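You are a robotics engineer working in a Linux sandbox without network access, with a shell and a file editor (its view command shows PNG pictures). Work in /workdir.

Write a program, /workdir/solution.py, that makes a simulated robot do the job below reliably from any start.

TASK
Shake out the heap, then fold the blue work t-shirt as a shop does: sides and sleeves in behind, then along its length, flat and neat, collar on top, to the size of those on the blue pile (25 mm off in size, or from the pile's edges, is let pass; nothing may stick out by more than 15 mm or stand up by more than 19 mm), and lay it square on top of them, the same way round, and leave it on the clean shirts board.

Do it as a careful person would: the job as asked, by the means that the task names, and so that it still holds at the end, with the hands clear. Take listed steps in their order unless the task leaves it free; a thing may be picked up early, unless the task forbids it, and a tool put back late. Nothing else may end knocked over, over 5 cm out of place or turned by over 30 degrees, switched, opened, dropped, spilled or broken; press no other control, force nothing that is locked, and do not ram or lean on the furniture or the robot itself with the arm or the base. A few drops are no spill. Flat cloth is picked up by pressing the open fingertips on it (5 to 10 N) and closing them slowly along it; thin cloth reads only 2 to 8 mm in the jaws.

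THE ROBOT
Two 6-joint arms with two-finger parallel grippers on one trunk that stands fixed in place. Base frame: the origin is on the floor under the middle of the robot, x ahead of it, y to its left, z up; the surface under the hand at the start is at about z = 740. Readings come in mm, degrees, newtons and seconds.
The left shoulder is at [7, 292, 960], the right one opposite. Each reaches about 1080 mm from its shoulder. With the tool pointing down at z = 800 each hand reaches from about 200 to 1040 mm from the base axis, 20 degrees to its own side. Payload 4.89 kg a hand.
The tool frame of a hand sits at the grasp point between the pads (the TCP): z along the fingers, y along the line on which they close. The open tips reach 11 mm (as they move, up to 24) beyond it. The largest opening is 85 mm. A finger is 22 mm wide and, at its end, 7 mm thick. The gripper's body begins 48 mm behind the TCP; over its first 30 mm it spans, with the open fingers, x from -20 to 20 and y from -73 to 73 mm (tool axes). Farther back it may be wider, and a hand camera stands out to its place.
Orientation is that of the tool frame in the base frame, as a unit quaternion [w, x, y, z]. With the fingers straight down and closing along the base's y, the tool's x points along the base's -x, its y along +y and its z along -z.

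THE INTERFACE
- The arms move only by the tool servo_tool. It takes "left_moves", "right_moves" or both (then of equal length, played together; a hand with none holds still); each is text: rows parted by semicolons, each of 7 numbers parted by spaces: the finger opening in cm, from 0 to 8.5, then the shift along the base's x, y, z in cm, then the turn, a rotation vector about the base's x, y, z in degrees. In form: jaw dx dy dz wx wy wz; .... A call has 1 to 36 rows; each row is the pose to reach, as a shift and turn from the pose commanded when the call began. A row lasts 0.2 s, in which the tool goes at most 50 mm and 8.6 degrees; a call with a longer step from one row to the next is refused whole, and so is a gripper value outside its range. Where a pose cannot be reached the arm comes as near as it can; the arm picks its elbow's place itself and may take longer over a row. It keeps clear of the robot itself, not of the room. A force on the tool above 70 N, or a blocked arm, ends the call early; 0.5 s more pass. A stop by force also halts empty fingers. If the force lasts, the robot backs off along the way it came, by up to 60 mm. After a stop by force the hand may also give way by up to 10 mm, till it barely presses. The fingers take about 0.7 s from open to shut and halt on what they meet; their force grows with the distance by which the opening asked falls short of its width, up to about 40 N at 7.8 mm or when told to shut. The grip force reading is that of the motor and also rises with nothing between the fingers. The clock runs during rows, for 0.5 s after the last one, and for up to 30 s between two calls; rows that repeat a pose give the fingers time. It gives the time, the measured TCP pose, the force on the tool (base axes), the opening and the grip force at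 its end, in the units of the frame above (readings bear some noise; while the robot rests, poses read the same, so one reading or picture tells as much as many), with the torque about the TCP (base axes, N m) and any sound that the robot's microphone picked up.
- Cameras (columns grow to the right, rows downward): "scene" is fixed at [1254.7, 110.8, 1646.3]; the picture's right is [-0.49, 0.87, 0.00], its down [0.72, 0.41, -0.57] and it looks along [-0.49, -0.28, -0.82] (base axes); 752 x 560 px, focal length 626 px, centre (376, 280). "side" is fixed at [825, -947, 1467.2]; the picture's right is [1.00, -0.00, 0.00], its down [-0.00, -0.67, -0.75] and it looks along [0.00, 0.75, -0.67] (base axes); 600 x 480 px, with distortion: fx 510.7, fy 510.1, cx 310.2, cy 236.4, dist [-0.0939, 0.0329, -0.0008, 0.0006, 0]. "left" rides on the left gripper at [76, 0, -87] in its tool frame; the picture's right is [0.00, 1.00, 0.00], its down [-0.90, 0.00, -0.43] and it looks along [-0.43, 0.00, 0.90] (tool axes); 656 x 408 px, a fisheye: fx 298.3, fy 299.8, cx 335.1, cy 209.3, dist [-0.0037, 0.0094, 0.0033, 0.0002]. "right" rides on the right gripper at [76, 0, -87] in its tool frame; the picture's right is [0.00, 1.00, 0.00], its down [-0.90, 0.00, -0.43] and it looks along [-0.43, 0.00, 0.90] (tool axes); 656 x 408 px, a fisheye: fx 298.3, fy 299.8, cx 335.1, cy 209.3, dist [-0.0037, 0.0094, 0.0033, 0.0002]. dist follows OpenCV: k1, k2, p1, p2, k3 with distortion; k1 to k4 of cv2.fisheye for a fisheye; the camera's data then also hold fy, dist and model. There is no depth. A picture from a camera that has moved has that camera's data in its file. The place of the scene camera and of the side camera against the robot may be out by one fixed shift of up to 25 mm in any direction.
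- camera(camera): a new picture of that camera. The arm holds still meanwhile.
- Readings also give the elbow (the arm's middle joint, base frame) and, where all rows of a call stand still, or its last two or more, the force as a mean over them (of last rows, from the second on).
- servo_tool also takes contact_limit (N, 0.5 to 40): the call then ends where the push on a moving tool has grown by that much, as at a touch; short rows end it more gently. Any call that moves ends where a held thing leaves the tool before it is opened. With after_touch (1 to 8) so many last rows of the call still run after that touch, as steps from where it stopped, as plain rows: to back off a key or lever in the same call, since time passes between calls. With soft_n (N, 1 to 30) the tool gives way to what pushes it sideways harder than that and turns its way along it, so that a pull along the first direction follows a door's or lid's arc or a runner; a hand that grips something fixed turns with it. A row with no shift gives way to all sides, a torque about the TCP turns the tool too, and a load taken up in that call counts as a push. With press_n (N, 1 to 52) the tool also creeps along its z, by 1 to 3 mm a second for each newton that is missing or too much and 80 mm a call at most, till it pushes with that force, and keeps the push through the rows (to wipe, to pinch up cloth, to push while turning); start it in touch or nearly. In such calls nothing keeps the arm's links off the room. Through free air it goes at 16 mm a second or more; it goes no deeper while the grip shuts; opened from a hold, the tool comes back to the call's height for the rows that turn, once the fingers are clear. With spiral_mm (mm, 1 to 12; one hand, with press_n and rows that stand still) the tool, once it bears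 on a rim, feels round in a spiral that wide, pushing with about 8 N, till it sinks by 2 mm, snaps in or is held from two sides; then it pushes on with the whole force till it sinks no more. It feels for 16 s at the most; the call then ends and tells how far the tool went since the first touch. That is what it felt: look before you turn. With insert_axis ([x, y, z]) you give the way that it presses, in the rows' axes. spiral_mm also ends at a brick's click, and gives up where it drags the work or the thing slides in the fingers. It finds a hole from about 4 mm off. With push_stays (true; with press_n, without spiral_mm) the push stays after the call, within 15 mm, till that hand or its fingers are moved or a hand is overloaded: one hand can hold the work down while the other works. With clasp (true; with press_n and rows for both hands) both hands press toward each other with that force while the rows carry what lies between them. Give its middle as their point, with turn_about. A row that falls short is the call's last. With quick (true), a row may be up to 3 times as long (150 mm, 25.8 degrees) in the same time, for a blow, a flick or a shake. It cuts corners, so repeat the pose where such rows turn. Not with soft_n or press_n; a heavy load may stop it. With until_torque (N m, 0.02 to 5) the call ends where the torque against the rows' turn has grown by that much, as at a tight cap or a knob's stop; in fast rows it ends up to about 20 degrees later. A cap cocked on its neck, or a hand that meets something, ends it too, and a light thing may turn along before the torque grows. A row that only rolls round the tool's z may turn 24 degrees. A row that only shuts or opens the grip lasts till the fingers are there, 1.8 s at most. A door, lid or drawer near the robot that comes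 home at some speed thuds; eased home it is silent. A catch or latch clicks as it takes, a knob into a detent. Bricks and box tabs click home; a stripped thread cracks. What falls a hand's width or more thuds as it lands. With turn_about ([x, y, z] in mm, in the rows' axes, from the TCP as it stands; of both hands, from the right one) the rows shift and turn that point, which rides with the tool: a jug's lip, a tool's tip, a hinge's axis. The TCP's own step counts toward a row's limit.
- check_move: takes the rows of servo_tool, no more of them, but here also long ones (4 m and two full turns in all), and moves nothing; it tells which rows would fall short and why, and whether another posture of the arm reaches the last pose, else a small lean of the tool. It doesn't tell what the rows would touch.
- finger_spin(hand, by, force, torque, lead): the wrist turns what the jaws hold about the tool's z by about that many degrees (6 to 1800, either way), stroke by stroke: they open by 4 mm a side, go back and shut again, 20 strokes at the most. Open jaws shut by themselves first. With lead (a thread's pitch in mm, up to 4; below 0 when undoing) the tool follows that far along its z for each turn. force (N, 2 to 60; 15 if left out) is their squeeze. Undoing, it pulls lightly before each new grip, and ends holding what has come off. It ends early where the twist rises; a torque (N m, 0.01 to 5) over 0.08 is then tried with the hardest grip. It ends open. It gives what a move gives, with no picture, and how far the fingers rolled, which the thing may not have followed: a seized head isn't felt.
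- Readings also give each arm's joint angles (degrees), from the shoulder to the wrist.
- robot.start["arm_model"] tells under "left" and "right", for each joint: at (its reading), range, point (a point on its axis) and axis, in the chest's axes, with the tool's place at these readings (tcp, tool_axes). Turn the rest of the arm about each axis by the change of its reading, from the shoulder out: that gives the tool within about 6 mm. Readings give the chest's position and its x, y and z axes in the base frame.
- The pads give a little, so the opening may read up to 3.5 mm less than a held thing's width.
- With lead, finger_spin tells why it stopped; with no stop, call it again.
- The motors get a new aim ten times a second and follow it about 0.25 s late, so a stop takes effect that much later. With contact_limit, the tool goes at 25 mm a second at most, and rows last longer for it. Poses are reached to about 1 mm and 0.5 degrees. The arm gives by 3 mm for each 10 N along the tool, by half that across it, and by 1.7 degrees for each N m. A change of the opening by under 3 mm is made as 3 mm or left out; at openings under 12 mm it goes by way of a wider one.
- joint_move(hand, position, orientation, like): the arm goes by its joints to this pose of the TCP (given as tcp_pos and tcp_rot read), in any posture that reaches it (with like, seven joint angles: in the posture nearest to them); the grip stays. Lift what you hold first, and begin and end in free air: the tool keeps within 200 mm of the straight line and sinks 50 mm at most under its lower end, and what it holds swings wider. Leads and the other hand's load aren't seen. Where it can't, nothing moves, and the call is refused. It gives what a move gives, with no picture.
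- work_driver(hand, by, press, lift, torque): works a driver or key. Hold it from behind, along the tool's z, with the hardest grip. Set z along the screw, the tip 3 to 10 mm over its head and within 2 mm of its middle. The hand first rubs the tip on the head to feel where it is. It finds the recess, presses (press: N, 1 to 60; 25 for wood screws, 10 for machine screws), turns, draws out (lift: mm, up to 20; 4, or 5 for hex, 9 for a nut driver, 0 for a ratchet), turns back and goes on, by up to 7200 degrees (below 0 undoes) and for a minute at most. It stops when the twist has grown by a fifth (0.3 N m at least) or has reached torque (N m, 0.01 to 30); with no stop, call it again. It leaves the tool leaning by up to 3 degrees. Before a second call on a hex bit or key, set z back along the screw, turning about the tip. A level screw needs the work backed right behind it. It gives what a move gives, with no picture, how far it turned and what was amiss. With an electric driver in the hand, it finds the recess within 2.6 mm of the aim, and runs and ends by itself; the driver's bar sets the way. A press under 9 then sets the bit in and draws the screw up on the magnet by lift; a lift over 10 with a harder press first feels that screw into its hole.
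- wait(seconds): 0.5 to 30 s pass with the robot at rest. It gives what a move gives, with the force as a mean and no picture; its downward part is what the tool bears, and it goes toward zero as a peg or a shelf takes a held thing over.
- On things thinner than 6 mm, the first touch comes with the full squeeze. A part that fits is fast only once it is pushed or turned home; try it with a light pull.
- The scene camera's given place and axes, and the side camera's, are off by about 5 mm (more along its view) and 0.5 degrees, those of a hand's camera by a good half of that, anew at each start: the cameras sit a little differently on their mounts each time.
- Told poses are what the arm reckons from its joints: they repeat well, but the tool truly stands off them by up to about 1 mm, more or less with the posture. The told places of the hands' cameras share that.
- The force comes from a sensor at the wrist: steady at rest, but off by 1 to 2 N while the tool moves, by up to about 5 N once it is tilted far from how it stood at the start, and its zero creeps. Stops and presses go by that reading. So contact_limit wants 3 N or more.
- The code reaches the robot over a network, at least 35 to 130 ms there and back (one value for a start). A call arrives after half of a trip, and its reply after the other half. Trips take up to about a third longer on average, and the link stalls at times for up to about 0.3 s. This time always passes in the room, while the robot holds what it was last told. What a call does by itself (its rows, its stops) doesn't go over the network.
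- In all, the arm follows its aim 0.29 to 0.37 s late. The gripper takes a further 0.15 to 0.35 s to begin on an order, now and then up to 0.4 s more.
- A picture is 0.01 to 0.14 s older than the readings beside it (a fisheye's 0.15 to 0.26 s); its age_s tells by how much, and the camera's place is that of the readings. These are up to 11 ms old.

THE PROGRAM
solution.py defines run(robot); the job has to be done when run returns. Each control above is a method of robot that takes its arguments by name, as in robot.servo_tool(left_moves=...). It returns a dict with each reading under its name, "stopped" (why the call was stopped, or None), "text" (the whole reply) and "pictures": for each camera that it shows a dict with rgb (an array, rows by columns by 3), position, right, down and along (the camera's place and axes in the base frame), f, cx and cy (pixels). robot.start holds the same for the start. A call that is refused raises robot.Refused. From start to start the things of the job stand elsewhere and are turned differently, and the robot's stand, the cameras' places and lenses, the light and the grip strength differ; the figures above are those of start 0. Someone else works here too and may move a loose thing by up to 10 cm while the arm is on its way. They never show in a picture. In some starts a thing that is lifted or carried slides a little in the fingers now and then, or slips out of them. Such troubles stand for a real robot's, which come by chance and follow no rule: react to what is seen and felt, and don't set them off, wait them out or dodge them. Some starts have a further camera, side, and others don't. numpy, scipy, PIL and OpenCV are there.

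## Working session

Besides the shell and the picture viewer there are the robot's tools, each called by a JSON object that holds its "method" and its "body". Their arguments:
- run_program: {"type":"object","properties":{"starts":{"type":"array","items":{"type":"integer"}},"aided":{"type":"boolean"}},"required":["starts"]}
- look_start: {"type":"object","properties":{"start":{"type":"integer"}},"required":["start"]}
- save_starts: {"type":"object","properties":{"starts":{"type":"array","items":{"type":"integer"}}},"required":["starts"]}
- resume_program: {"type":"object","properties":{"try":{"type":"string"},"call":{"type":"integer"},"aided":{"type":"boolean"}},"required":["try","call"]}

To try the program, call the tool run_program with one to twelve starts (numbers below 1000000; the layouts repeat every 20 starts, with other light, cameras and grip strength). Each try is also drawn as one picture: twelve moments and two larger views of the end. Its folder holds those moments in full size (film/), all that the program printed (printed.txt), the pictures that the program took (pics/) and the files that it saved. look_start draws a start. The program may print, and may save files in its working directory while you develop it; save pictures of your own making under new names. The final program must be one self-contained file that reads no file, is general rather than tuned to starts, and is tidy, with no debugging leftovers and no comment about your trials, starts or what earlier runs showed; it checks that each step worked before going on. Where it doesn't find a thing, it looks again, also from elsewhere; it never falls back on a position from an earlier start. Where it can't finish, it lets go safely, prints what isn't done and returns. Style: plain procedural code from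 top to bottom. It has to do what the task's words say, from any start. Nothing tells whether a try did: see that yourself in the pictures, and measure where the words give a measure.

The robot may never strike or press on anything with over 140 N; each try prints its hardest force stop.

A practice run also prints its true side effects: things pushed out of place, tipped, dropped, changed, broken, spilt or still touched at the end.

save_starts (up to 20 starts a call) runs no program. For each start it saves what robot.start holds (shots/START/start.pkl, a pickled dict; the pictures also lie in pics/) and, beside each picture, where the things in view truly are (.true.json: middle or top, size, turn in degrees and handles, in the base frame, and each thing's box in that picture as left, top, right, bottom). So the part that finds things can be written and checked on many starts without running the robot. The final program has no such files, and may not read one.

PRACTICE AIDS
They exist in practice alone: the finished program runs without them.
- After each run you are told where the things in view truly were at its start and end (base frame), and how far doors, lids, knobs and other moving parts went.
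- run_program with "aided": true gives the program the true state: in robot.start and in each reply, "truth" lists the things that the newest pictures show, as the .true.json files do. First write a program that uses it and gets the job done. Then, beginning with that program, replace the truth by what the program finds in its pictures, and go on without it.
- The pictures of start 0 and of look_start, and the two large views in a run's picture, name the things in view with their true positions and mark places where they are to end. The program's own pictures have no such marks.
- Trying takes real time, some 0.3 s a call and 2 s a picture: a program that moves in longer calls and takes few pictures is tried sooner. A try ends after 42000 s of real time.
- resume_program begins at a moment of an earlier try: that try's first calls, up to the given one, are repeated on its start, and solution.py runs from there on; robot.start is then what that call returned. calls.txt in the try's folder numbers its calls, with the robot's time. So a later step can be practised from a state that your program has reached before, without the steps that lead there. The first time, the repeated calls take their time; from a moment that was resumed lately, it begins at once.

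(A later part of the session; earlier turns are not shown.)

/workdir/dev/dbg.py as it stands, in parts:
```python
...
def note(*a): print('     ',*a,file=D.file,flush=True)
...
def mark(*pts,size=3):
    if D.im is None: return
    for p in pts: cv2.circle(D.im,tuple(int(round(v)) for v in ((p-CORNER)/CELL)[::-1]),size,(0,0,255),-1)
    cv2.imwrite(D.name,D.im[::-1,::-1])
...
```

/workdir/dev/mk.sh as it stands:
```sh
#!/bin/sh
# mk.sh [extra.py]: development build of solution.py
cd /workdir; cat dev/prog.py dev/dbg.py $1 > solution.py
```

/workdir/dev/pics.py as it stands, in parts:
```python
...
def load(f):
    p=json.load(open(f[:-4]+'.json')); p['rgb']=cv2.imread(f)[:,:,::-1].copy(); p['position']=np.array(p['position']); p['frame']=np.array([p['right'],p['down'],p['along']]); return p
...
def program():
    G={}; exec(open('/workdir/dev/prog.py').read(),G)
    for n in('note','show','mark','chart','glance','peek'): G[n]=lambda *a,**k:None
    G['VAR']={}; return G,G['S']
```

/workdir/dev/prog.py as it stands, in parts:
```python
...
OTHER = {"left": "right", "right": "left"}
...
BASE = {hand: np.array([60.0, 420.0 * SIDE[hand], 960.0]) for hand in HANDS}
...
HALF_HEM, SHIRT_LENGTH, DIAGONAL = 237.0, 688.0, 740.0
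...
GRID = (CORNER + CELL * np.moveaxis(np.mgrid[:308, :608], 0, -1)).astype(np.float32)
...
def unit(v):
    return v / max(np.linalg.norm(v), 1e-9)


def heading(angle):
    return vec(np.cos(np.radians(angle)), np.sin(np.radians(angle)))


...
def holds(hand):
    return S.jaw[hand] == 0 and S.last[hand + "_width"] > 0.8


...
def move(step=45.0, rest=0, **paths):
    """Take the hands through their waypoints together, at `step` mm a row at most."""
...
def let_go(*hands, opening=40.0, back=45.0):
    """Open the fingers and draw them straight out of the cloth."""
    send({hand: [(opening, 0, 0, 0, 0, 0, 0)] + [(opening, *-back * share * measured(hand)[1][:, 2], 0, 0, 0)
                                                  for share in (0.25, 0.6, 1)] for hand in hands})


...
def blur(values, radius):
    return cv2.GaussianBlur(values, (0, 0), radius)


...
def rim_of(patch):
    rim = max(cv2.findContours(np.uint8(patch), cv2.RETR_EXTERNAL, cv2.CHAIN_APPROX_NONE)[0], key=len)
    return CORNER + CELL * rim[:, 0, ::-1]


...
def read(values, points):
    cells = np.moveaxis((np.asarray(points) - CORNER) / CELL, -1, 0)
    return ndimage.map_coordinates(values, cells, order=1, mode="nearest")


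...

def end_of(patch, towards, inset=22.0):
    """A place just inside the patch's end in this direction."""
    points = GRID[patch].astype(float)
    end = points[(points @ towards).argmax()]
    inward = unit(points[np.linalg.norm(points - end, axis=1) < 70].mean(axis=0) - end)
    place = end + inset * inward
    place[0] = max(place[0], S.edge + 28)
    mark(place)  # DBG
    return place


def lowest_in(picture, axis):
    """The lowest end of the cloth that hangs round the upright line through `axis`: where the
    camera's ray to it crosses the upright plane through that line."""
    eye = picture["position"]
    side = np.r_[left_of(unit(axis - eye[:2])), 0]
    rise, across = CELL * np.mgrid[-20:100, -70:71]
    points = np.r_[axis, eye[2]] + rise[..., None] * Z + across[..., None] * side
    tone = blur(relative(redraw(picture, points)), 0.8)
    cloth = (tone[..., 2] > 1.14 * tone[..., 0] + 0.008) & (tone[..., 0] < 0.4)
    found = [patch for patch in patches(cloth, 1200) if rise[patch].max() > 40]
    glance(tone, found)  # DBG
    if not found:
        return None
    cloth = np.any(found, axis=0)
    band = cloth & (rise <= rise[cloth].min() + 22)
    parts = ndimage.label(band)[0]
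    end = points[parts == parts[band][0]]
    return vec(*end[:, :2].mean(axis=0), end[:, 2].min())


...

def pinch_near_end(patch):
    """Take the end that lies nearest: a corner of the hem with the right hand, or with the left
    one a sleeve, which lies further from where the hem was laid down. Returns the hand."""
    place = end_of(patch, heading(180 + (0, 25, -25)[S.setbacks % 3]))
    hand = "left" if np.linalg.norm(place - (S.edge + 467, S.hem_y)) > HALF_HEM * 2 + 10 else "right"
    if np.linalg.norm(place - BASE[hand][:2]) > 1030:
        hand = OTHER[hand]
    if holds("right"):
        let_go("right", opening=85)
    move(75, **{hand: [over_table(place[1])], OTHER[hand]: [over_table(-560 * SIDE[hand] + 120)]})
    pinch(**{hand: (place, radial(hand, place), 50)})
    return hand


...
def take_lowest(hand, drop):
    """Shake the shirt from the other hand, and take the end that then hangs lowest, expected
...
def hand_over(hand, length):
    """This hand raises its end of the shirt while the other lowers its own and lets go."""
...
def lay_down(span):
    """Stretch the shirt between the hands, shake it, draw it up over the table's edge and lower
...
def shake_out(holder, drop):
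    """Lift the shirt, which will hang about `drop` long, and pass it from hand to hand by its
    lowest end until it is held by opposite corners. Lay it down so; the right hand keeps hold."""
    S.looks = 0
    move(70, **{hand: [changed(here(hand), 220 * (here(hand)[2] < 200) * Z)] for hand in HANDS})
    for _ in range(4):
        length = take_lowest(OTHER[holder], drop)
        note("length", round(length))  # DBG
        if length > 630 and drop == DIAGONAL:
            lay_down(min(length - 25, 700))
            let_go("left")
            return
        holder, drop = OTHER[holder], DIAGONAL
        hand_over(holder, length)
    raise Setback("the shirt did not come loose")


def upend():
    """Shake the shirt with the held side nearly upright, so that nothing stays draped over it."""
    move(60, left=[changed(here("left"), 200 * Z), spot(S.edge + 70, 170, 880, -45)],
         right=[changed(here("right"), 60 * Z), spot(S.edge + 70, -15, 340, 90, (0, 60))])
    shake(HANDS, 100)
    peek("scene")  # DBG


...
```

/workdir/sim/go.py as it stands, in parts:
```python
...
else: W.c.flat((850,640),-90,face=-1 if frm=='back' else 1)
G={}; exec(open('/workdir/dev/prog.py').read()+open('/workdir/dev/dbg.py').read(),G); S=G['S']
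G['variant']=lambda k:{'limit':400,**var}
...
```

View /workdir/v/a.png

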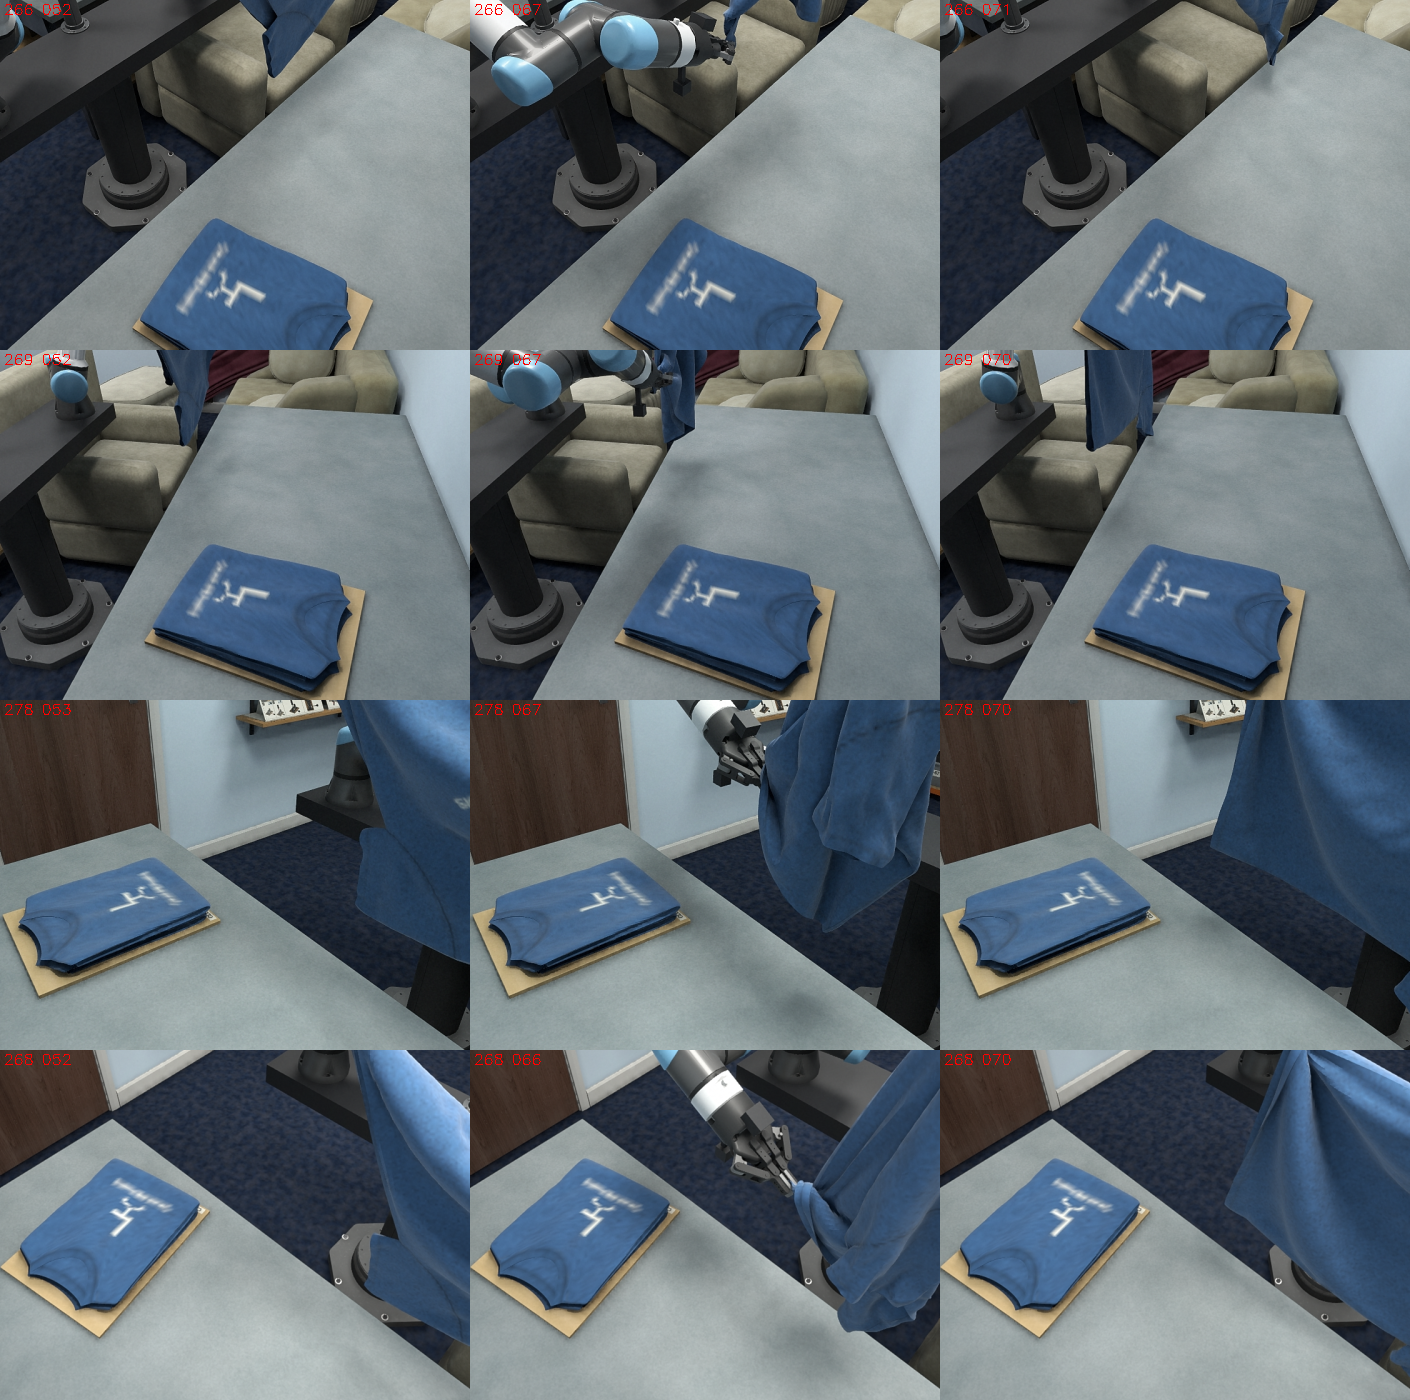

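```bash
cd /workdir; python3 - <<'E'
s=open('/workdir/dev/prog.py').read()
a=s.index("    for _ in range(4):\n        length = take_lowest"); b=s.index("def upend():")
s=s[:a]+'''    for least in (630, 630, 550, 0):
        length = take_lowest(OTHER[holder], drop)
        note("length", round(length))  # DBG
        if length > least and drop == DIAGONAL:
            break
        holder, drop = OTHER[holder], DIAGONAL
        hand_over(holder, length)
    lay_down(np.clip(length - 25, 300, 700))
    let_go("left")


'''+s[b:]
open('/workdir/dev/prog.py','w').write(s)
E
cat > dev/x12.py <<'E'
def variant(k):
    return dict(real=3.7*3600,**{280:dict(drop={4:['left']}),282:dict(drop={5:['right']}),283:dict(drop={2:['left']}),
     284:dict(fault='strip'),290:dict(fault='stack'),291:dict(drop={3:['right']})}.get(k,{}))
E
(TAG=p timeout 500 python3 -u sim/go.py 5 a heap1 "dict(limit=260,drop={3:['right']})" > /tmp/p.out 2>&1 &  TAG=q timeout 500 python3 -u sim/go.py 8 a flat "dict(limit=300,drop={1:['left'],})" > /tmp/q.out 2>&1; wait); cat /tmp/p.out /tmp/q.out; for t in p_start5 q_start8; do grep -E '^ +(collar \[|area |length |SETBACK|NOT DONE|hem corner|g span|strip h|stack h|own)|Error' /tmp/w/$t/log.txt | cut -c1-150; tail -1 /tmp/w/$t/log.txt | cut -c1-200; done
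```

```text
WARN call 28 of 4 rows {('right', 'reach'): (814, 3)} {'right': [645.0, -149.0, 1336.0]}
Another try: the right hand lost the cloth.
t 262 board [ 900. -350.   14.] along -94.0 341.0 across 193.0 877.0 top 799.0 real 349
Another try: the left hand lost the cloth.
clasp gaps [18.2, 13.8]
clasp gaps [19.3, 12.7]
WARN call 97 of 13 rows {('right', 'arms1-4'): (19, 9)} {'left': [878.0, 323.0, 768.0], 'right': [637.0, 349.0, 769.0]}
WARN call 100 of 27 rows {('right', 'arms1-4'): (21, 0)} {'left': [786.0, -345.0, 831.0], 'right': [568.0, -331.0, 837.0]}
Another try: the shirt does not lie on the pile with its front up.
clasp gaps [31.7, 24.2]
clasp gaps [28.7, 27.3]
WARN call 182 of 4 rows {('left', 'reach'): (833, 3)} {'left': [645.0, 123.0, 1350.0]}
t 302 board [ 858. -426.   10.] along -219.0 -61.0 across 457.0 618.0 top 1681.0 real 260
      area 56575.0 front True looks 1
      length 395
      length 700
      SETBACK the right hand lost the cloth
      length 710
      collar [917. 548. -52.] error 4.6
      area 198556.25 front False looks 1
      length 695
      area 186750.0 front False looks 1
      length 710
      collar [937. 537. -49.] error 4.39
      area 205643.75 front True looks 1
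      length 665
      area 136843.75 front False looks 1
      length 710
      collar [895. 520. -45.] error 4.62
      area 216150.0 front True looks 1
      length 637
      end 02:04:39 cpu 346.6
      collar [851. 580. -90.] error 0.51
      area 331718.75 front True looks 1
      hem corner [ 615. -108.] [ 615. -108.] hem 0 side 90 from collar 727 flaw 0
      SETBACK the left hand lost the cloth
      length 745
      collar [713. 505. -46.] error 0.62
      area 226031.25 front True looks 1
      collar [841. 562. -90.] error 0.61
      area 301212.5 front False looks 2
      hem corner [ 622. -122.] [ 622. -124.] hem 3 side 93 from collar 720 flaw 4
      collar [847. 577. -90.] error 0.73
      area 300800.0 front True looks 3
      hem corner [658. -88.] [ 655. -105.] hem 0 side 106 from collar 709 flaw 17
      g span 614
      strip heights [ 1.77497559  5.01538086 20.        ]
      stack heights [48.99987793 57.61108398 78.69355469 88.05108276 92.99194336] rim 41.0
      stack heights [48.99987793 57.61108398 78.69355469 88.05108276 92.99194336] rim 41.0
      stack heights [48.99987793 57.61108398 78.69355469 88.05108276 92.99194336] rim 41.0
      stack heights [48.99987793 57.61108398 78.69355469 88.05108276 92.99194336] rim 41.0
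      own [[0]] rim [-191. -150.] [181. 170.] outline [-2.   9.4  1.9]
      SETBACK the shirt does not lie on the pile with its front up
      area 37718.75 front False looks 4
      length 354
      length 674
      area 128962.5 front False looks 1
      end 02:03:10 cpu 255.6
```

View /workdir/v/p.png

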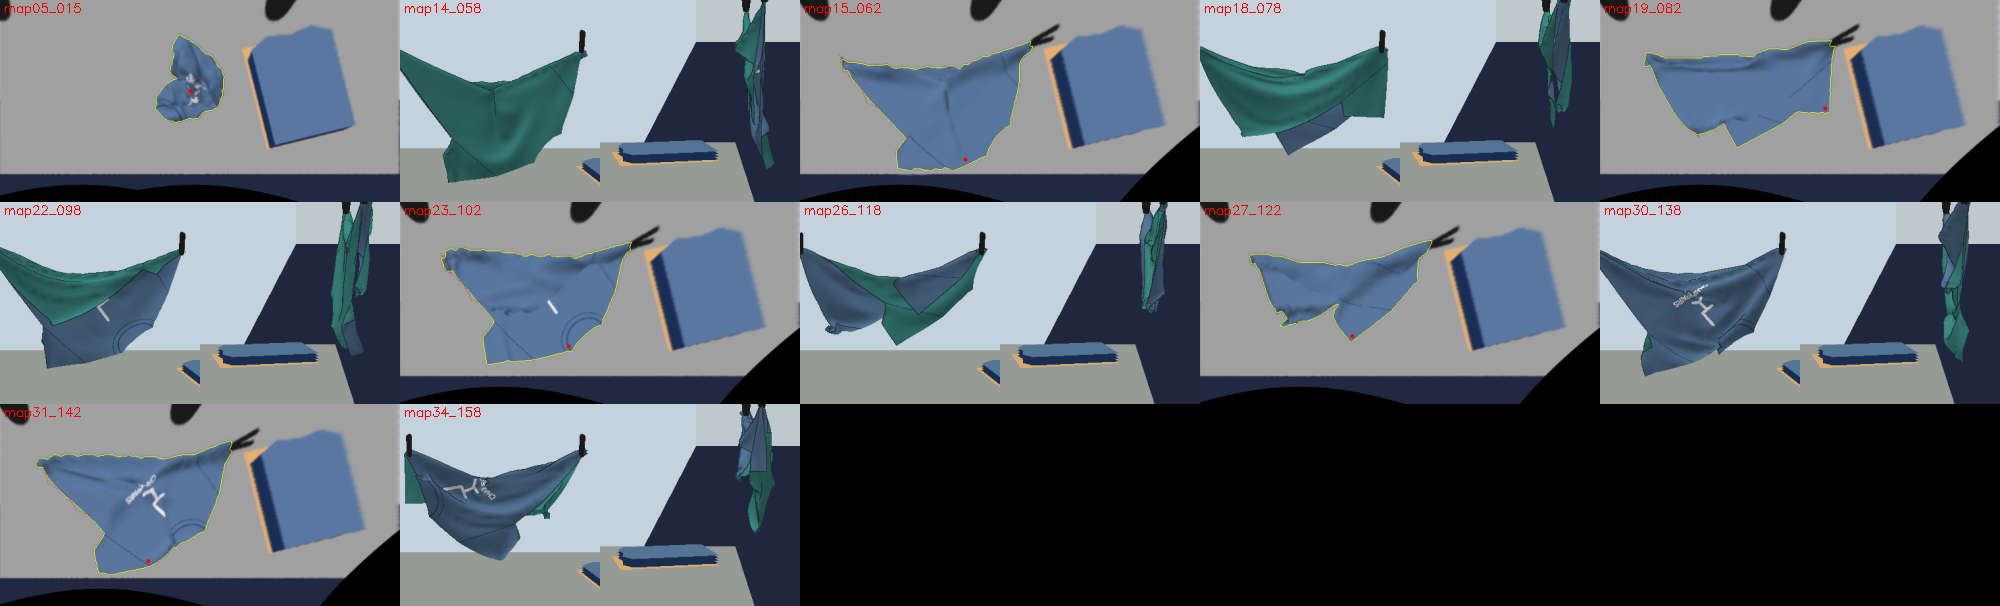

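```bash
cd /workdir; python3 - <<'E'
s=open('/workdir/dev/prog.py').read()
a=s.index("def end_of("); b=s.index("def lowest_in(")
s=s[:a]+'''def corner_of(patch, towards):
    """A place just inside a corner of the patch that lies far in this direction and is sharp."""
    points, rim = GRID[patch].astype(float), rim_of(patch)
    corner = rim[(rim @ towards - 500 * read(blur(np.float32(patch), 10), rim)).argmax()]
    place = corner + 22 * unit(points[np.linalg.norm(points - corner, axis=1) < 70].mean(axis=0) - corner)
    place[0] = max(place[0], S.edge + 28)
    mark(place)  # DBG
    return place


'''+s[b:]
s=s.replace("end_of(patch, heading(180 + (0, 25, -25)[S.setbacks % 3]))","corner_of(patch, heading(180 + (0, 40, -40)[S.setbacks % 3]))")
s=s.replace("pinch_near_end","pinch_near_corner").replace("Take the end that lies nearest: a corner of the hem with the right hand, or with the left\n    one a sleeve, which lies","Take the corner that lies nearest: one of the hem with the right hand, or with the left\n    one a sleeve's, which lies")
s=s.replace("    S.looks = 0\n    move(70,","    S.looks = S.setbacks = 0\n    move(70,")
open('/workdir/dev/prog.py','w').write(s)
E
cat > /tmp/c5.py <<'E'
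import sys,pickle; sys.path.insert(0,'/workdir/dev'); from pics import *
G,S=program()
t=[]
for s in pickle.load(open('/tmp/states.pkl','rb')):
    k,n=s['name'].split('_'); S.edge=s['edge']; S.hem_y=s['hem_y']
    if G['area'](s['patch'])>100000 and ((k in('240','241','242','255') and int(n)>120) or (k in('266','278','269') and int(n)>40) or s['name']=='245_53'):
        im=s['img'][...,::-1].copy()
        for a,c in ((140,(255,255,0)),(220,(0,255,0)),(180,(0,0,255))):
            p=G['corner_of'](s['patch'],G['heading'](a)); cv2.circle(im,tuple(int(v) for v in ((p[:2]-G['CORNER'])/2.5)[::-1]),5 if a!=180 else 3,c,-1)
        hand="L" if np.linalg.norm(p - (S.edge + 467, S.hem_y)) > 484 else "R"
        im=im[:260,220:580][::-1,::-1].copy(); cv2.putText(im,s['name']+(' held ' if s['held'] else ' ')+hand,(3,14),0,.6,(0,0,255),2); t.append(cv2.resize(im,None,fx=.8,fy=.8))
t+=[t[0]*0]*(-len(t)%5)
cv2.imwrite('v/a.png',np.vstack([np.hstack(t[i:i+5]) for i in range(0,len(t),5)]))
E
python3 /tmp/c5.py
```

```text
(no output)
```

View /workdir/v/a.png

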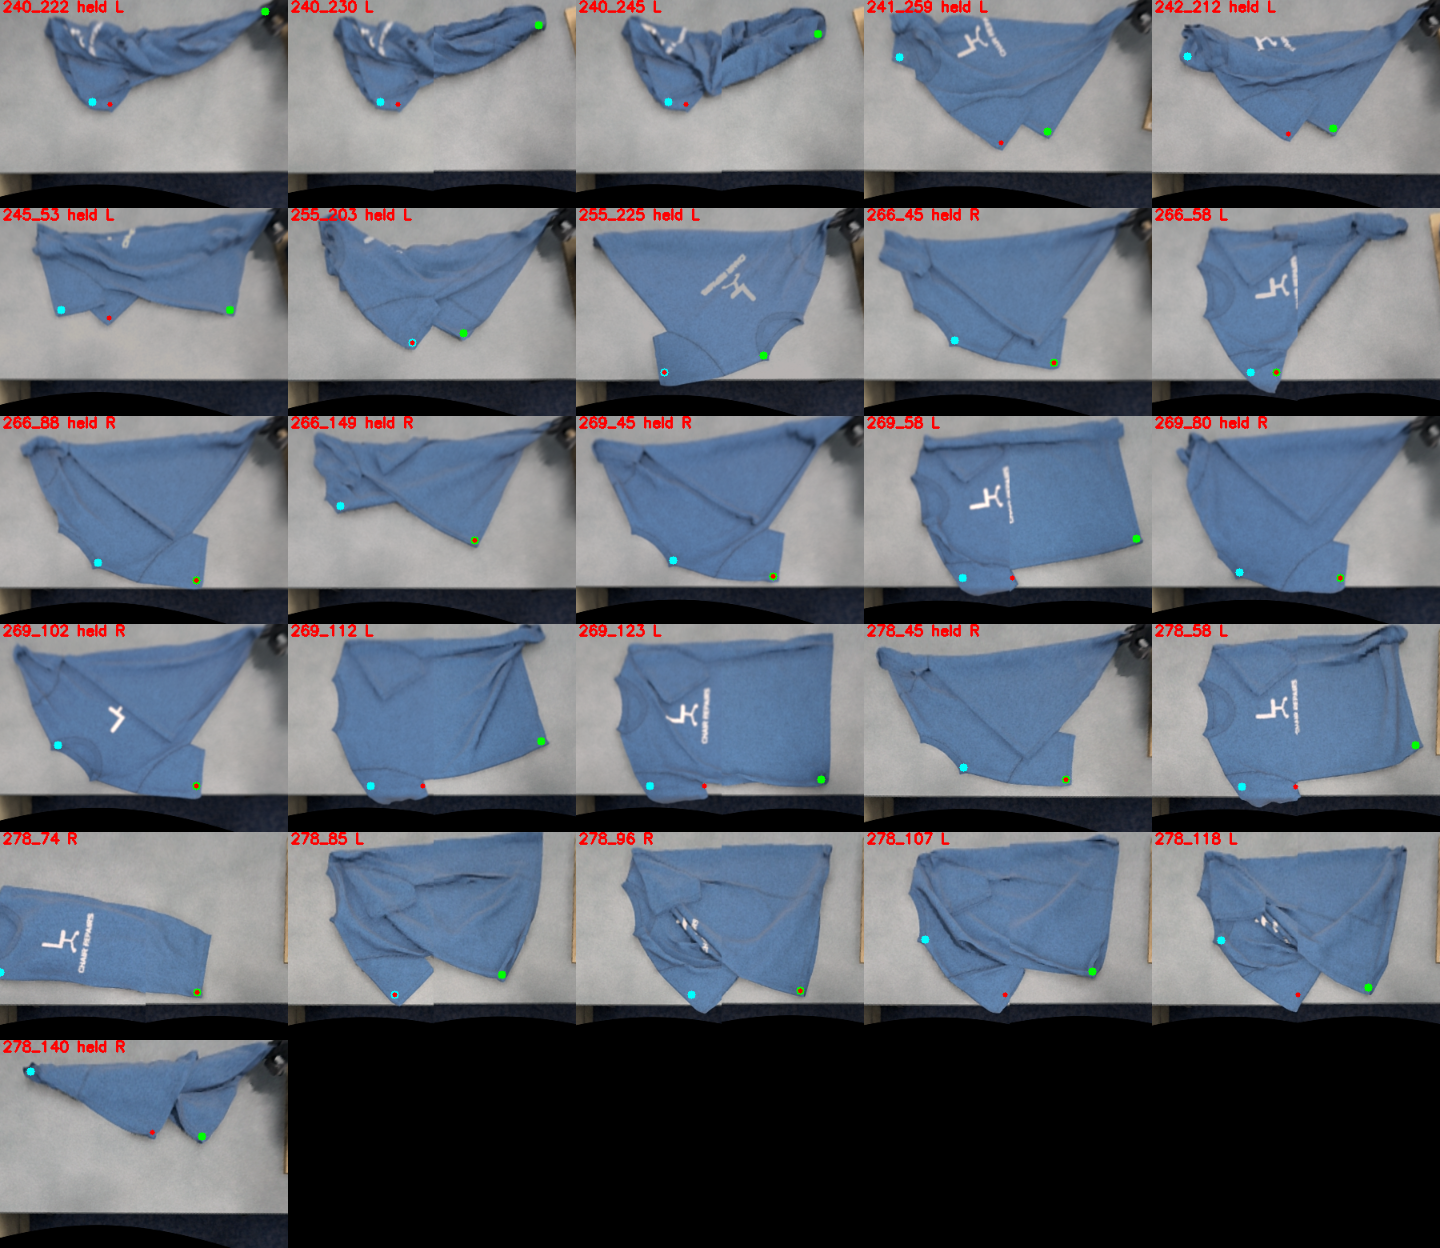

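```bash
cd /workdir; python3 - <<'E'
s=open('/workdir/dev/prog.py').read()
a=s.index("def pinch_near_corner("); b=s.index("    if np.linalg.norm(place - BASE[hand][:2]) > 1030:")
s=s[:a]+'''def pinch_near_corner(patch):
    """Take a near corner: one of the hem with the right hand, or with the left one a sleeve's,
    which lies further from where the hem was laid down. Returns the hand."""
    towards, hem_reach = (180, 450) if holds("right") else ((220, 180, 140)[S.setbacks // 2 % 3], 520)
    place = corner_of(patch, heading(towards))
    hand = "left" if np.linalg.norm(place - (S.edge + 467, S.hem_y)) > hem_reach else "right"
'''+s[b:]
open('/workdir/dev/prog.py','w').write(s)
E
python3 - <<'E'
import sys,pickle; sys.path.insert(0,'/workdir/dev'); from pics import *
G,S=program(); o=[]
for s in pickle.load(open('/tmp/states.pkl','rb')):
    S.edge=s['edge']; S.hem_y=s['hem_y']
    if G['area'](s['patch'])>120000 and s['held']:
        p=G['corner_of'](s['patch'],G['heading'](180)); k=np.linalg.norm(s['T'][:4,:2]-p,axis=1)
        o.append(f"{s['name']}:{'hhss'[k.argmin()]}{np.linalg.norm(p-(S.edge+467,S.hem_y)):.0f}")
print(*o)
E
(TAG=p timeout 540 python3 -u sim/go.py 5 a heap1 "dict(limit=260,drop={3:['right']})" > /tmp/p.out 2>&1 &  TAG=q timeout 540 python3 -u sim/go.py 8 a heap2 "dict(limit=260)" > /tmp/q.out 2>&1; wait); cat /tmp/p.out /tmp/q.out; for t in p_start5 q_start8; do grep -E '^ +(collar \[|area |length |SETBACK|NOT DONE|hem corner|g span|strip h|stack h|own)|Error' /tmp/w/$t/log.txt | cut -c1-150; tail -1 /tmp/w/$t/log.txt | cut -c1-200; done
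```

```text
240_45:s464 241_45:s434 241_259:s508 242_45:s461 242_212:s496 245_53:s517 246_45:s427 247_45:s479 250_45:s464 253_45:s465 255_45:s459 255_203:s522 255_225:s668 256_45:s464 257_45:s469 259_45:s474 263_45:s464 264_45:s461 266_45:s448 266_88:s469 266_149:h371 268_45:s470 269_45:s463 269_80:s479 269_102:s470 271_45:s465 272_45:s465 273_45:s464 274_45:s461 276_45:s465 277_45:s463 278_45:s442
WARN call 28 of 4 rows {('right', 'reach'): (814, 3)} {'right': [645.0, -149.0, 1336.0]}
Another try: the right hand lost the cloth.
t 261 board [ 900. -350.   14.] along -157.0 346.0 across 227.0 863.0 top 794.0 real 327
      area 56575.0 front True looks 1
      length 395
      length 700
      SETBACK the right hand lost the cloth
      length 710
      collar [917. 548. -52.] error 4.6
      area 198556.25 front False looks 1
      length 691
      collar [686. 469. -40.] error 0.99
      area 222825.0 front False looks 1
      collar [847. 534. -86.] error 1.32
      area 244212.5 front True looks 2
      hem corner [700. -55.] [692. -53.] hem -5 side 101 from collar 608 flaw 60
      collar [856. 511. -77.] error 1.03
      area 237700.0 front False looks 3
      hem corner [728. -88.] [740. -78.] hem -5 side 113 from collar 601 flaw 69
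      collar [849. 545. -86.] error 1.25
      area 255643.75 front True looks 4
      hem corner [725. -48.] [697. -51.] hem -13 side 96 from collar 616 flaw 74
      collar [861. 504. -77.] error 1.18
      area 232431.25 front False looks 5
      length 671
      collar [731. 437. -40.] error 1.06
      area 196306.25 front False looks 1
      end 02:10:57 cpu 323.8
      area 48418.75 front True looks 1
      length 441
      length 701
      area 156812.5 front True looks 1
      length 593
      length 541
      length 635
      area 102343.75 front True looks 1
      length 508
      length 492
      length 583
      area 74875.0 front True looks 1
      length 444
      length 415
174 [  533s t=251.6] take_lowest>shake>shake {'quick': True} l:[645,100,930,-45,59,-32] F[0.0,-0.1,-1.7] w3.0 g38 r:[690,-170,240,48,60,67] F[-0.0,0.0,-0.0] w85.0 g0
```

```bash
cd /workdir; sed -i 's/(180, 450) if holds/(180, 415) if holds/' dev/prog.py; cp dev/prog.py dev/prog_016.py; sh dev/mk.sh dev/x12.py; python3 -m pyflakes solution.py 2>&1 | head; python3 -c "
import ast;ast.parse(open('solution.py').read())"; tail -22 solution.py
```

```text
python3.13: No module named pyflakes
    cv2.imwrite(f'high{D.k:02d}_{D.n:03d}.png',im[::-1,::-1])
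def mark(*pts,size=3):
    if D.im is None: return
    for p in pts: cv2.circle(D.im,tuple(int(round(v)) for v in ((p-CORNER)/CELL)[::-1]),size,(0,0,255),-1)
    cv2.imwrite(D.name,D.im[::-1,::-1])
def fault(name):
    if VAR.get('fault')==name: VAR.pop('fault'); raise Setback('forced '+name)
D.shakes=0; plain_shake=shake
def shake(hands,depth):
    D.shakes+=1
    for h in VAR.get('drop',{}).get(D.shakes,()): work_jaws({h:[60]*6}); work_jaws({h:[0]*5})
    plain_shake(hands,depth)
def variant(k): return {}
work=run
def run(robot):
    try: work(robot)
    except Enough: note('time limit')
    except Exception: note(traceback.format_exc()); print(traceback.format_exc()[-300:])
    note('end',time.strftime('%H:%M:%S'),'cpu',round(time.process_time()-D.cpu,1))
def variant(k):
    return dict(real=3.7*3600,**{280:dict(drop={4:['left']}),282:dict(drop={5:['right']}),283:dict(drop={2:['left']}),
     284:dict(fault='strip'),290:dict(fault='stack'),291:dict(drop={3:['right']})}.get(k,{}))
```

{"method": "run_program", "body": {"starts": [281,285,287,288,295,299,280,282,283,284,290,291], "aided": true}}

```text
start 281: the program ran to its end; ended at 390 s after 189 calls; force stops 0; side effects: none; picture: runs/016_start281/film.png
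truly, at the start (base frame, mm): clean shirts board top [890.0, -368.0, 781.0], turned -105.0 degrees; blue work t-shirt middle [807.0, 83.0, 784.0], its own corners (two of the hem, then the upper outer ends) [[713.0, 75.0, 743.0], [817.0, 101.0, 742.0], [726.0, -42.0, 752.0], [738.0, 142.0, 741.0]], the middle of its top edge [916.0, 51.0, 744.0], 12% lying open; folded work t-shirt middle [883.0, -362.0, 778.0], turned -103.0 degrees; folded work t-shirt middle [895.0, -368.0, 758.0], turned -106.0 degrees; clean shirts board middle [890.0, -368.0, 744.0], turned -105.0 degrees
truly, at the end (base frame, mm): clean shirts board top [891.0, -363.0, 781.0], turned -104.0 degrees; blue work t-shirt middle [871.0, -357.0, 800.0], its own corners (two of the hem, then the upper outer ends) [[986.0, -347.0, 795.0], [989.0, -413.0, 797.0], [938.0, -317.0, 797.0], [949.0, -437.0, 808.0]], the middle of its top edge [1056.0, -422.0, 790.0], 30% lying open; folded work t-shirt middle [882.0, -357.0, 778.0], turned -103.0 degrees; folded work t-shirt middle [896.0, -365.0, 758.0], turned -105.0 degrees; clean shirts board middle [891.0, -363.0, 744.0], turned -104.0 degrees
The shirt lies folded on the pile.

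start 285: the program ran to its end; ended at 338 s after 167 calls; force stops 0; side effects: none; picture: runs/016_start285/film.png
truly, at the start (base frame, mm): clean shirts board top [900.0, -350.0, 781.0], turned -76.0 degrees; blue work t-shirt middle [807.0, 83.0, 784.0], its own corners (two of the hem, then the upper outer ends) [[713.0, 75.0, 743.0], [817.0, 101.0, 742.0], [726.0, -42.0, 752.0], [738.0, 142.0, 741.0]], the middle of its top edge [916.0, 51.0, 744.0], 12% lying open; folded work t-shirt middle [891.0, -348.0, 778.0], turned -74.0 degrees; folded work t-shirt middle [906.0, -349.0, 758.0], turned -77.0 degrees; clean shirts board middle [900.0, -350.0, 744.0], turned -76.0 degrees
truly, at the end (base frame, mm): clean shirts board top [898.0, -347.0, 781.0], turned -75.0 degrees; blue work t-shirt middle [882.0, -354.0, 800.0], its own corners (two of the hem, then the upper outer ends) [[986.0, -254.0, 795.0], [1036.0, -367.0, 799.0], [922.0, -300.0, 793.0], [972.0, -400.0, 807.0]], the middle of its top edge [1066.0, -311.0, 790.0], 30% lying open; folded work t-shirt middle [889.0, -345.0, 778.0], turned -74.0 degrees; folded work t-shirt middle [904.0, -347.0, 758.0], turned -76.0 degrees; clean shirts board middle [898.0, -347.0, 744.0], turned -75.0 degrees
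The shirt lies folded on the pile.

start 287: the program ran to its end; ended at 401 s after 193 calls; force stops 0; side effects: none; picture: runs/016_start287/film.png
truly, at the start (base frame, mm): clean shirts board top [941.0, -344.0, 781.0], turned -99.0 degrees; blue work t-shirt middle [807.0, 83.0, 784.0], its own corners (two of the hem, then the upper outer ends) [[713.0, 75.0, 743.0], [817.0, 101.0, 742.0], [726.0, -42.0, 752.0], [738.0, 142.0, 741.0]], the middle of its top edge [916.0, 51.0, 744.0], 12% lying open; folded work t-shirt middle [934.0, -338.0, 778.0], turned -97.0 degrees; folded work t-shirt middle [949.0, -351.0, 758.0], turned -100.0 degrees; clean shirts board middle [941.0, -344.0, 744.0], turned -99.0 degrees
truly, at the end (base frame, mm): clean shirts board top [938.0, -340.0, 781.0], turned -98.0 degrees; blue work t-shirt middle [911.0, -348.0, 800.0], its own corners (two of the hem, then the upper outer ends) [[1048.0, -287.0, 794.0], [1041.0, -410.0, 798.0], [972.0, -311.0, 794.0], [979.0, -428.0, 812.0]], the middle of its top edge [1092.0, -395.0, 790.0], 29% lying open; folded work t-shirt middle [931.0, -335.0, 778.0], turned -97.0 degrees; folded work t-shirt middle [946.0, -348.0, 758.0], turned -100.0 degrees; clean shirts board middle [938.0, -340.0, 744.0], turned -98.0 degrees
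The shirt lies folded on the pile.

start 288: the program ran to its end; ended at 374 s after 185 calls; force stops 0; side effects: none; picture: runs/016_start288/film.png
truly, at the start (base frame, mm): clean shirts board top [859.0, -427.0, 781.0], turned -80.0 degrees; blue work t-shirt middle [807.0, 83.0, 784.0], its own corners (two of the hem, then the upper outer ends) [[713.0, 75.0, 743.0], [817.0, 101.0, 742.0], [726.0, -42.0, 752.0], [738.0, 142.0, 741.0]], the middle of its top edge [916.0, 51.0, 744.0], 12% lying open; folded work t-shirt middle [850.0, -424.0, 778.0], turned -79.0 degrees; folded work t-shirt middle [866.0, -422.0, 758.0], turned -81.0 degrees; clean shirts board middle [859.0, -427.0, 744.0], turned -80.0 degrees
truly, at the end (base frame, mm): clean shirts board top [857.0, -426.0, 781.0], turned -80.0 degrees; blue work t-shirt middle [834.0, -427.0, 801.0], its own corners (two of the hem, then the upper outer ends) [[937.0, -354.0, 795.0], [969.0, -434.0, 797.0], [880.0, -364.0, 797.0], [931.0, -476.0, 812.0]], the middle of its top edge [1021.0, -408.0, 790.0], 29% lying open; folded work t-shirt middle [848.0, -423.0, 778.0], turned -78.0 degrees; folded work t-shirt middle [864.0, -421.0, 758.0], turned -81.0 degrees; clean shirts board middle [857.0, -426.0, 744.0], turned -80.0 degrees
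The shirt lies folded on the pile.

start 295: the program ran to its end; ended at 336 s after 167 calls; force stops 0; side effects: none; picture: runs/016_start295/film.png
truly, at the start (base frame, mm): clean shirts board top [860.0, -347.0, 781.0], turned -81.0 degrees; blue work t-shirt middle [807.0, 83.0, 784.0], its own corners (two of the hem, then the upper outer ends) [[713.0, 75.0, 743.0], [817.0, 101.0, 742.0], [726.0, -42.0, 752.0], [738.0, 142.0, 741.0]], the middle of its top edge [916.0, 51.0, 744.0], 12% lying open; folded work t-shirt middle [851.0, -344.0, 778.0], turned -80.0 degrees; folded work t-shirt middle [867.0, -341.0, 758.0], turned -82.0 degrees; clean shirts board middle [860.0, -347.0, 744.0], turned -81.0 degrees
truly, at the end (base frame, mm): clean shirts board top [854.0, -343.0, 781.0], turned -80.0 degrees; blue work t-shirt middle [824.0, -342.0, 801.0], its own corners (two of the hem, then the upper outer ends) [[938.0, -264.0, 794.0], [952.0, -352.0, 807.0], [877.0, -277.0, 803.0], [914.0, -391.0, 812.0]], the middle of its top edge [1013.0, -310.0, 790.0], 30% lying open; folded work t-shirt middle [845.0, -341.0, 778.0], turned -79.0 degrees; folded work t-shirt middle [861.0, -338.0, 758.0], turned -82.0 degrees; clean shirts board middle [854.0, -343.0, 744.0], turned -80.0 degrees
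The shirt lies folded on the pile.

start 299: the program ran to its end; ended at 392 s after 181 calls; force stops 0; side effects: none; picture: runs/016_start299/film.png
truly, at the start (base frame, mm): clean shirts board top [895.0, -391.0, 781.0], turned -105.0 degrees; blue work t-shirt middle [807.0, 83.0, 784.0], its own corners (two of the hem, then the upper outer ends) [[713.0, 75.0, 743.0], [817.0, 101.0, 742.0], [726.0, -42.0, 752.0], [738.0, 142.0, 741.0]], the middle of its top edge [916.0, 51.0, 744.0], 12% lying open; folded work t-shirt middle [888.0, -385.0, 778.0], turned -104.0 degrees; folded work t-shirt middle [901.0, -391.0, 758.0], turned -106.0 degrees
truly, at the end (base frame, mm): clean shirts board top [896.0, -385.0, 781.0], turned -103.0 degrees; blue work t-shirt middle [873.0, -376.0, 800.0], its own corners (two of the hem, then the upper outer ends) [[996.0, -377.0, 794.0], [994.0, -427.0, 798.0], [957.0, -335.0, 801.0], [944.0, -446.0, 807.0]], the middle of its top edge [1058.0, -426.0, 790.0], 29% lying open; folded work t-shirt middle [888.0, -380.0, 778.0], turned -102.0 degrees; folded work t-shirt middle [902.0, -388.0, 758.0], turned -104.0 degrees; clean shirts board middle [896.0, -385.0, 744.0], turned -103.0 degrees
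The shirt lies folded on the pile.

start 280: the program ran to its end; ended at 411 s after 199 calls; force stops 0; side effects: none; picture: runs/016_start280/film.png
truly, at the start (base frame, mm): clean shirts board top [945.0, -379.0, 781.0], turned -76.0 degrees; blue work t-shirt middle [823.0, 37.0, 784.0], its own corners (two of the hem, then the upper outer ends) [[917.0, 45.0, 743.0], [813.0, 19.0, 742.0], [904.0, 162.0, 752.0], [892.0, -22.0, 741.0]], the middle of its top edge [714.0, 69.0, 744.0], 12% lying open
truly, at the end (base frame, mm): clean shirts board top [940.0, -374.0, 781.0], turned -75.0 degrees; blue work t-shirt middle [925.0, -386.0, 800.0], its own corners (two of the hem, then the upper outer ends) [[1035.0, -296.0, 795.0], [1045.0, -348.0, 798.0], [964.0, -291.0, 799.0], [1023.0, -414.0, 802.0]], the middle of its top edge [1115.0, -375.0, 790.0], 29% lying open; folded work t-shirt middle [931.0, -373.0, 778.0], turned -73.0 degrees; folded work t-shirt middle [947.0, -375.0, 758.0], turned -76.0 degrees; clean shirts board middle [940.0, -374.0, 744.0], turned -75.0 degrees
Another try: the left hand lost the cloth.
The shirt lies folded on the pile.

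start 282: the program ran to its end; ended at 525 s after 247 calls; force stops 0; side effects: none; picture: runs/016_start282/film.png
truly, at the start (base frame, mm): clean shirts board top [898.0, -384.0, 781.0], turned -74.0 degrees; blue work t-shirt middle [823.0, 37.0, 784.0], its own corners (two of the hem, then the upper outer ends) [[917.0, 45.0, 743.0], [813.0, 19.0, 742.0], [904.0, 162.0, 752.0], [892.0, -22.0, 741.0]], the middle of its top edge [714.0, 69.0, 744.0], 12% lying open; folded work t-shirt middle [889.0, -382.0, 778.0], turned -73.0 degrees
truly, at the end (base frame, mm): clean shirts board top [894.0, -380.0, 781.0], turned -74.0 degrees; blue work t-shirt middle [871.0, -390.0, 801.0], its own corners (two of the hem, then the upper outer ends) [[982.0, -293.0, 794.0], [1000.0, -414.0, 808.0], [911.0, -339.0, 793.0], [959.0, -432.0, 804.0]], the middle of its top edge [1055.0, -343.0, 790.0], 30% lying open; folded work t-shirt middle [885.0, -379.0, 778.0], turned -73.0 degrees; folded work t-shirt middle [900.0, -382.0, 758.0], turned -75.0 degrees; clean shirts board middle [894.0, -380.0, 744.0], turned -74.0 degrees
Another try: the right hand lost the cloth.
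The shirt lies folded on the pile.

start 283: the program ran to its end; ended at 444 s after 208 calls; force stops 0; side effects: none; picture: runs/016_start283/film.png
truly, at the start (base frame, mm): clean shirts board top [909.0, -339.0, 781.0], turned -74.0 degrees; blue work t-shirt middle [823.0, 37.0, 784.0], its own corners (two of the hem, then the upper outer ends) [[917.0, 45.0, 743.0], [813.0, 19.0, 742.0], [904.0, 162.0, 752.0], [892.0, -22.0, 741.0]], the middle of its top edge [714.0, 69.0, 744.0], 12% lying open; folded work t-shirt middle [900.0, -337.0, 778.0], turned -73.0 degrees
truly, at the end (base frame, mm): clean shirts board top [906.0, -338.0, 781.0], turned -73.0 degrees; blue work t-shirt middle [873.0, -344.0, 800.0], its own corners (two of the hem, then the upper outer ends) [[981.0, -281.0, 796.0], [999.0, -329.0, 799.0], [915.0, -278.0, 797.0], [972.0, -380.0, 810.0]], the middle of its top edge [1061.0, -294.0, 790.0], 30% lying open; folded work t-shirt middle [897.0, -337.0, 778.0], turned -72.0 degrees; folded work t-shirt middle [912.0, -340.0, 758.0], turned -75.0 degrees; clean shirts board middle [906.0, -338.0, 744.0], turned -73.0 degrees
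Another try: the left hand lost the cloth.
The shirt lies folded on the pile.

start 284: the program ran to its end; ended at 555 s after 256 calls; force stops 0; side effects: none; picture: runs/016_start284/film.png
truly, at the start (base frame, mm): clean shirts board top [940.0, -388.0, 781.0], turned -79.0 degrees; blue work t-shirt middle [823.0, 37.0, 784.0], its own corners (two of the hem, then the upper outer ends) [[917.0, 45.0, 743.0], [813.0, 19.0, 742.0], [904.0, 162.0, 752.0], [892.0, -22.0, 741.0]], the middle of its top edge [714.0, 69.0, 744.0], 12% lying open
truly, at the end (base frame, mm): clean shirts board top [937.0, -380.0, 781.0], turned -78.0 degrees; blue work t-shirt middle [911.0, -377.0, 801.0], its own corners (two of the hem, then the upper outer ends) [[1022.0, -320.0, 796.0], [1040.0, -373.0, 797.0], [954.0, -295.0, 801.0], [1009.0, -416.0, 815.0]], the middle of its top edge [1095.0, -344.0, 790.0], 29% lying open; folded work t-shirt middle [928.0, -378.0, 778.0], turned -76.0 degrees; folded work t-shirt middle [944.0, -377.0, 758.0], turned -79.0 degrees; clean shirts board middle [937.0, -380.0, 744.0], turned -78.0 degrees
Another try: forced strip.
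The shirt lies folded on the pile.

start 290: the program ran to its end; ended at 788 s after 354 calls; force stops 0; side effects: none; picture: runs/016_start290/film.png
truly, at the start (base frame, mm): clean shirts board top [920.0, -336.0, 781.0], turned -85.0 degrees; blue work t-shirt middle [823.0, 37.0, 784.0], its own corners (two of the hem, then the upper outer ends) [[917.0, 45.0, 743.0], [813.0, 19.0, 742.0], [904.0, 162.0, 752.0], [892.0, -22.0, 741.0]], the middle of its top edge [714.0, 69.0, 744.0], 12% lying open
truly, at the end (base frame, mm): clean shirts board top [917.0, -327.0, 781.0], turned -82.0 degrees; blue work t-shirt middle [803.0, 253.0, 778.0], its own corners (two of the hem, then the upper outer ends) [[816.0, 298.0, 741.0], [704.0, 238.0, 742.0], [922.0, 212.0, 747.0], [794.0, 257.0, 771.0]], the middle of its top edge [735.0, 284.0, 806.0], 15% lying open
Another try: forced stack.
Not done: the shirt did not come to lie flat with its sides folded in.

start 291: the program ran to its end; ended at 362 s after 189 calls; force stops 0; side effects: none; picture: runs/016_start291/film.png
truly, at the start (base frame, mm): clean shirts board top [864.0, -339.0, 781.0], turned -89.0 degrees; blue work t-shirt middle [823.0, 37.0, 784.0], its own corners (two of the hem, then the upper outer ends) [[917.0, 45.0, 743.0], [813.0, 19.0, 742.0], [904.0, 162.0, 752.0], [892.0, -22.0, 741.0]], the middle of its top edge [714.0, 69.0, 744.0], 12% lying open; folded work t-shirt middle [856.0, -335.0, 778.0], turned -88.0 degrees
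truly, at the end (base frame, mm): clean shirts board top [860.0, -335.0, 781.0], turned -89.0 degrees; blue work t-shirt middle [839.0, -334.0, 800.0], its own corners (two of the hem, then the upper outer ends) [[963.0, -264.0, 794.0], [974.0, -367.0, 798.0], [906.0, -289.0, 793.0], [915.0, -365.0, 813.0]], the middle of its top edge [1023.0, -335.0, 790.0], 30% lying open; folded work t-shirt middle [850.0, -331.0, 778.0], turned -88.0 degrees; folded work t-shirt middle [869.0, -336.0, 758.0], turned -90.0 degrees; clean shirts board middle [860.0, -335.0, 744.0], turned -89.0 degrees
Another try: the right hand lost the cloth.
The shirt lies folded on the pile.
```

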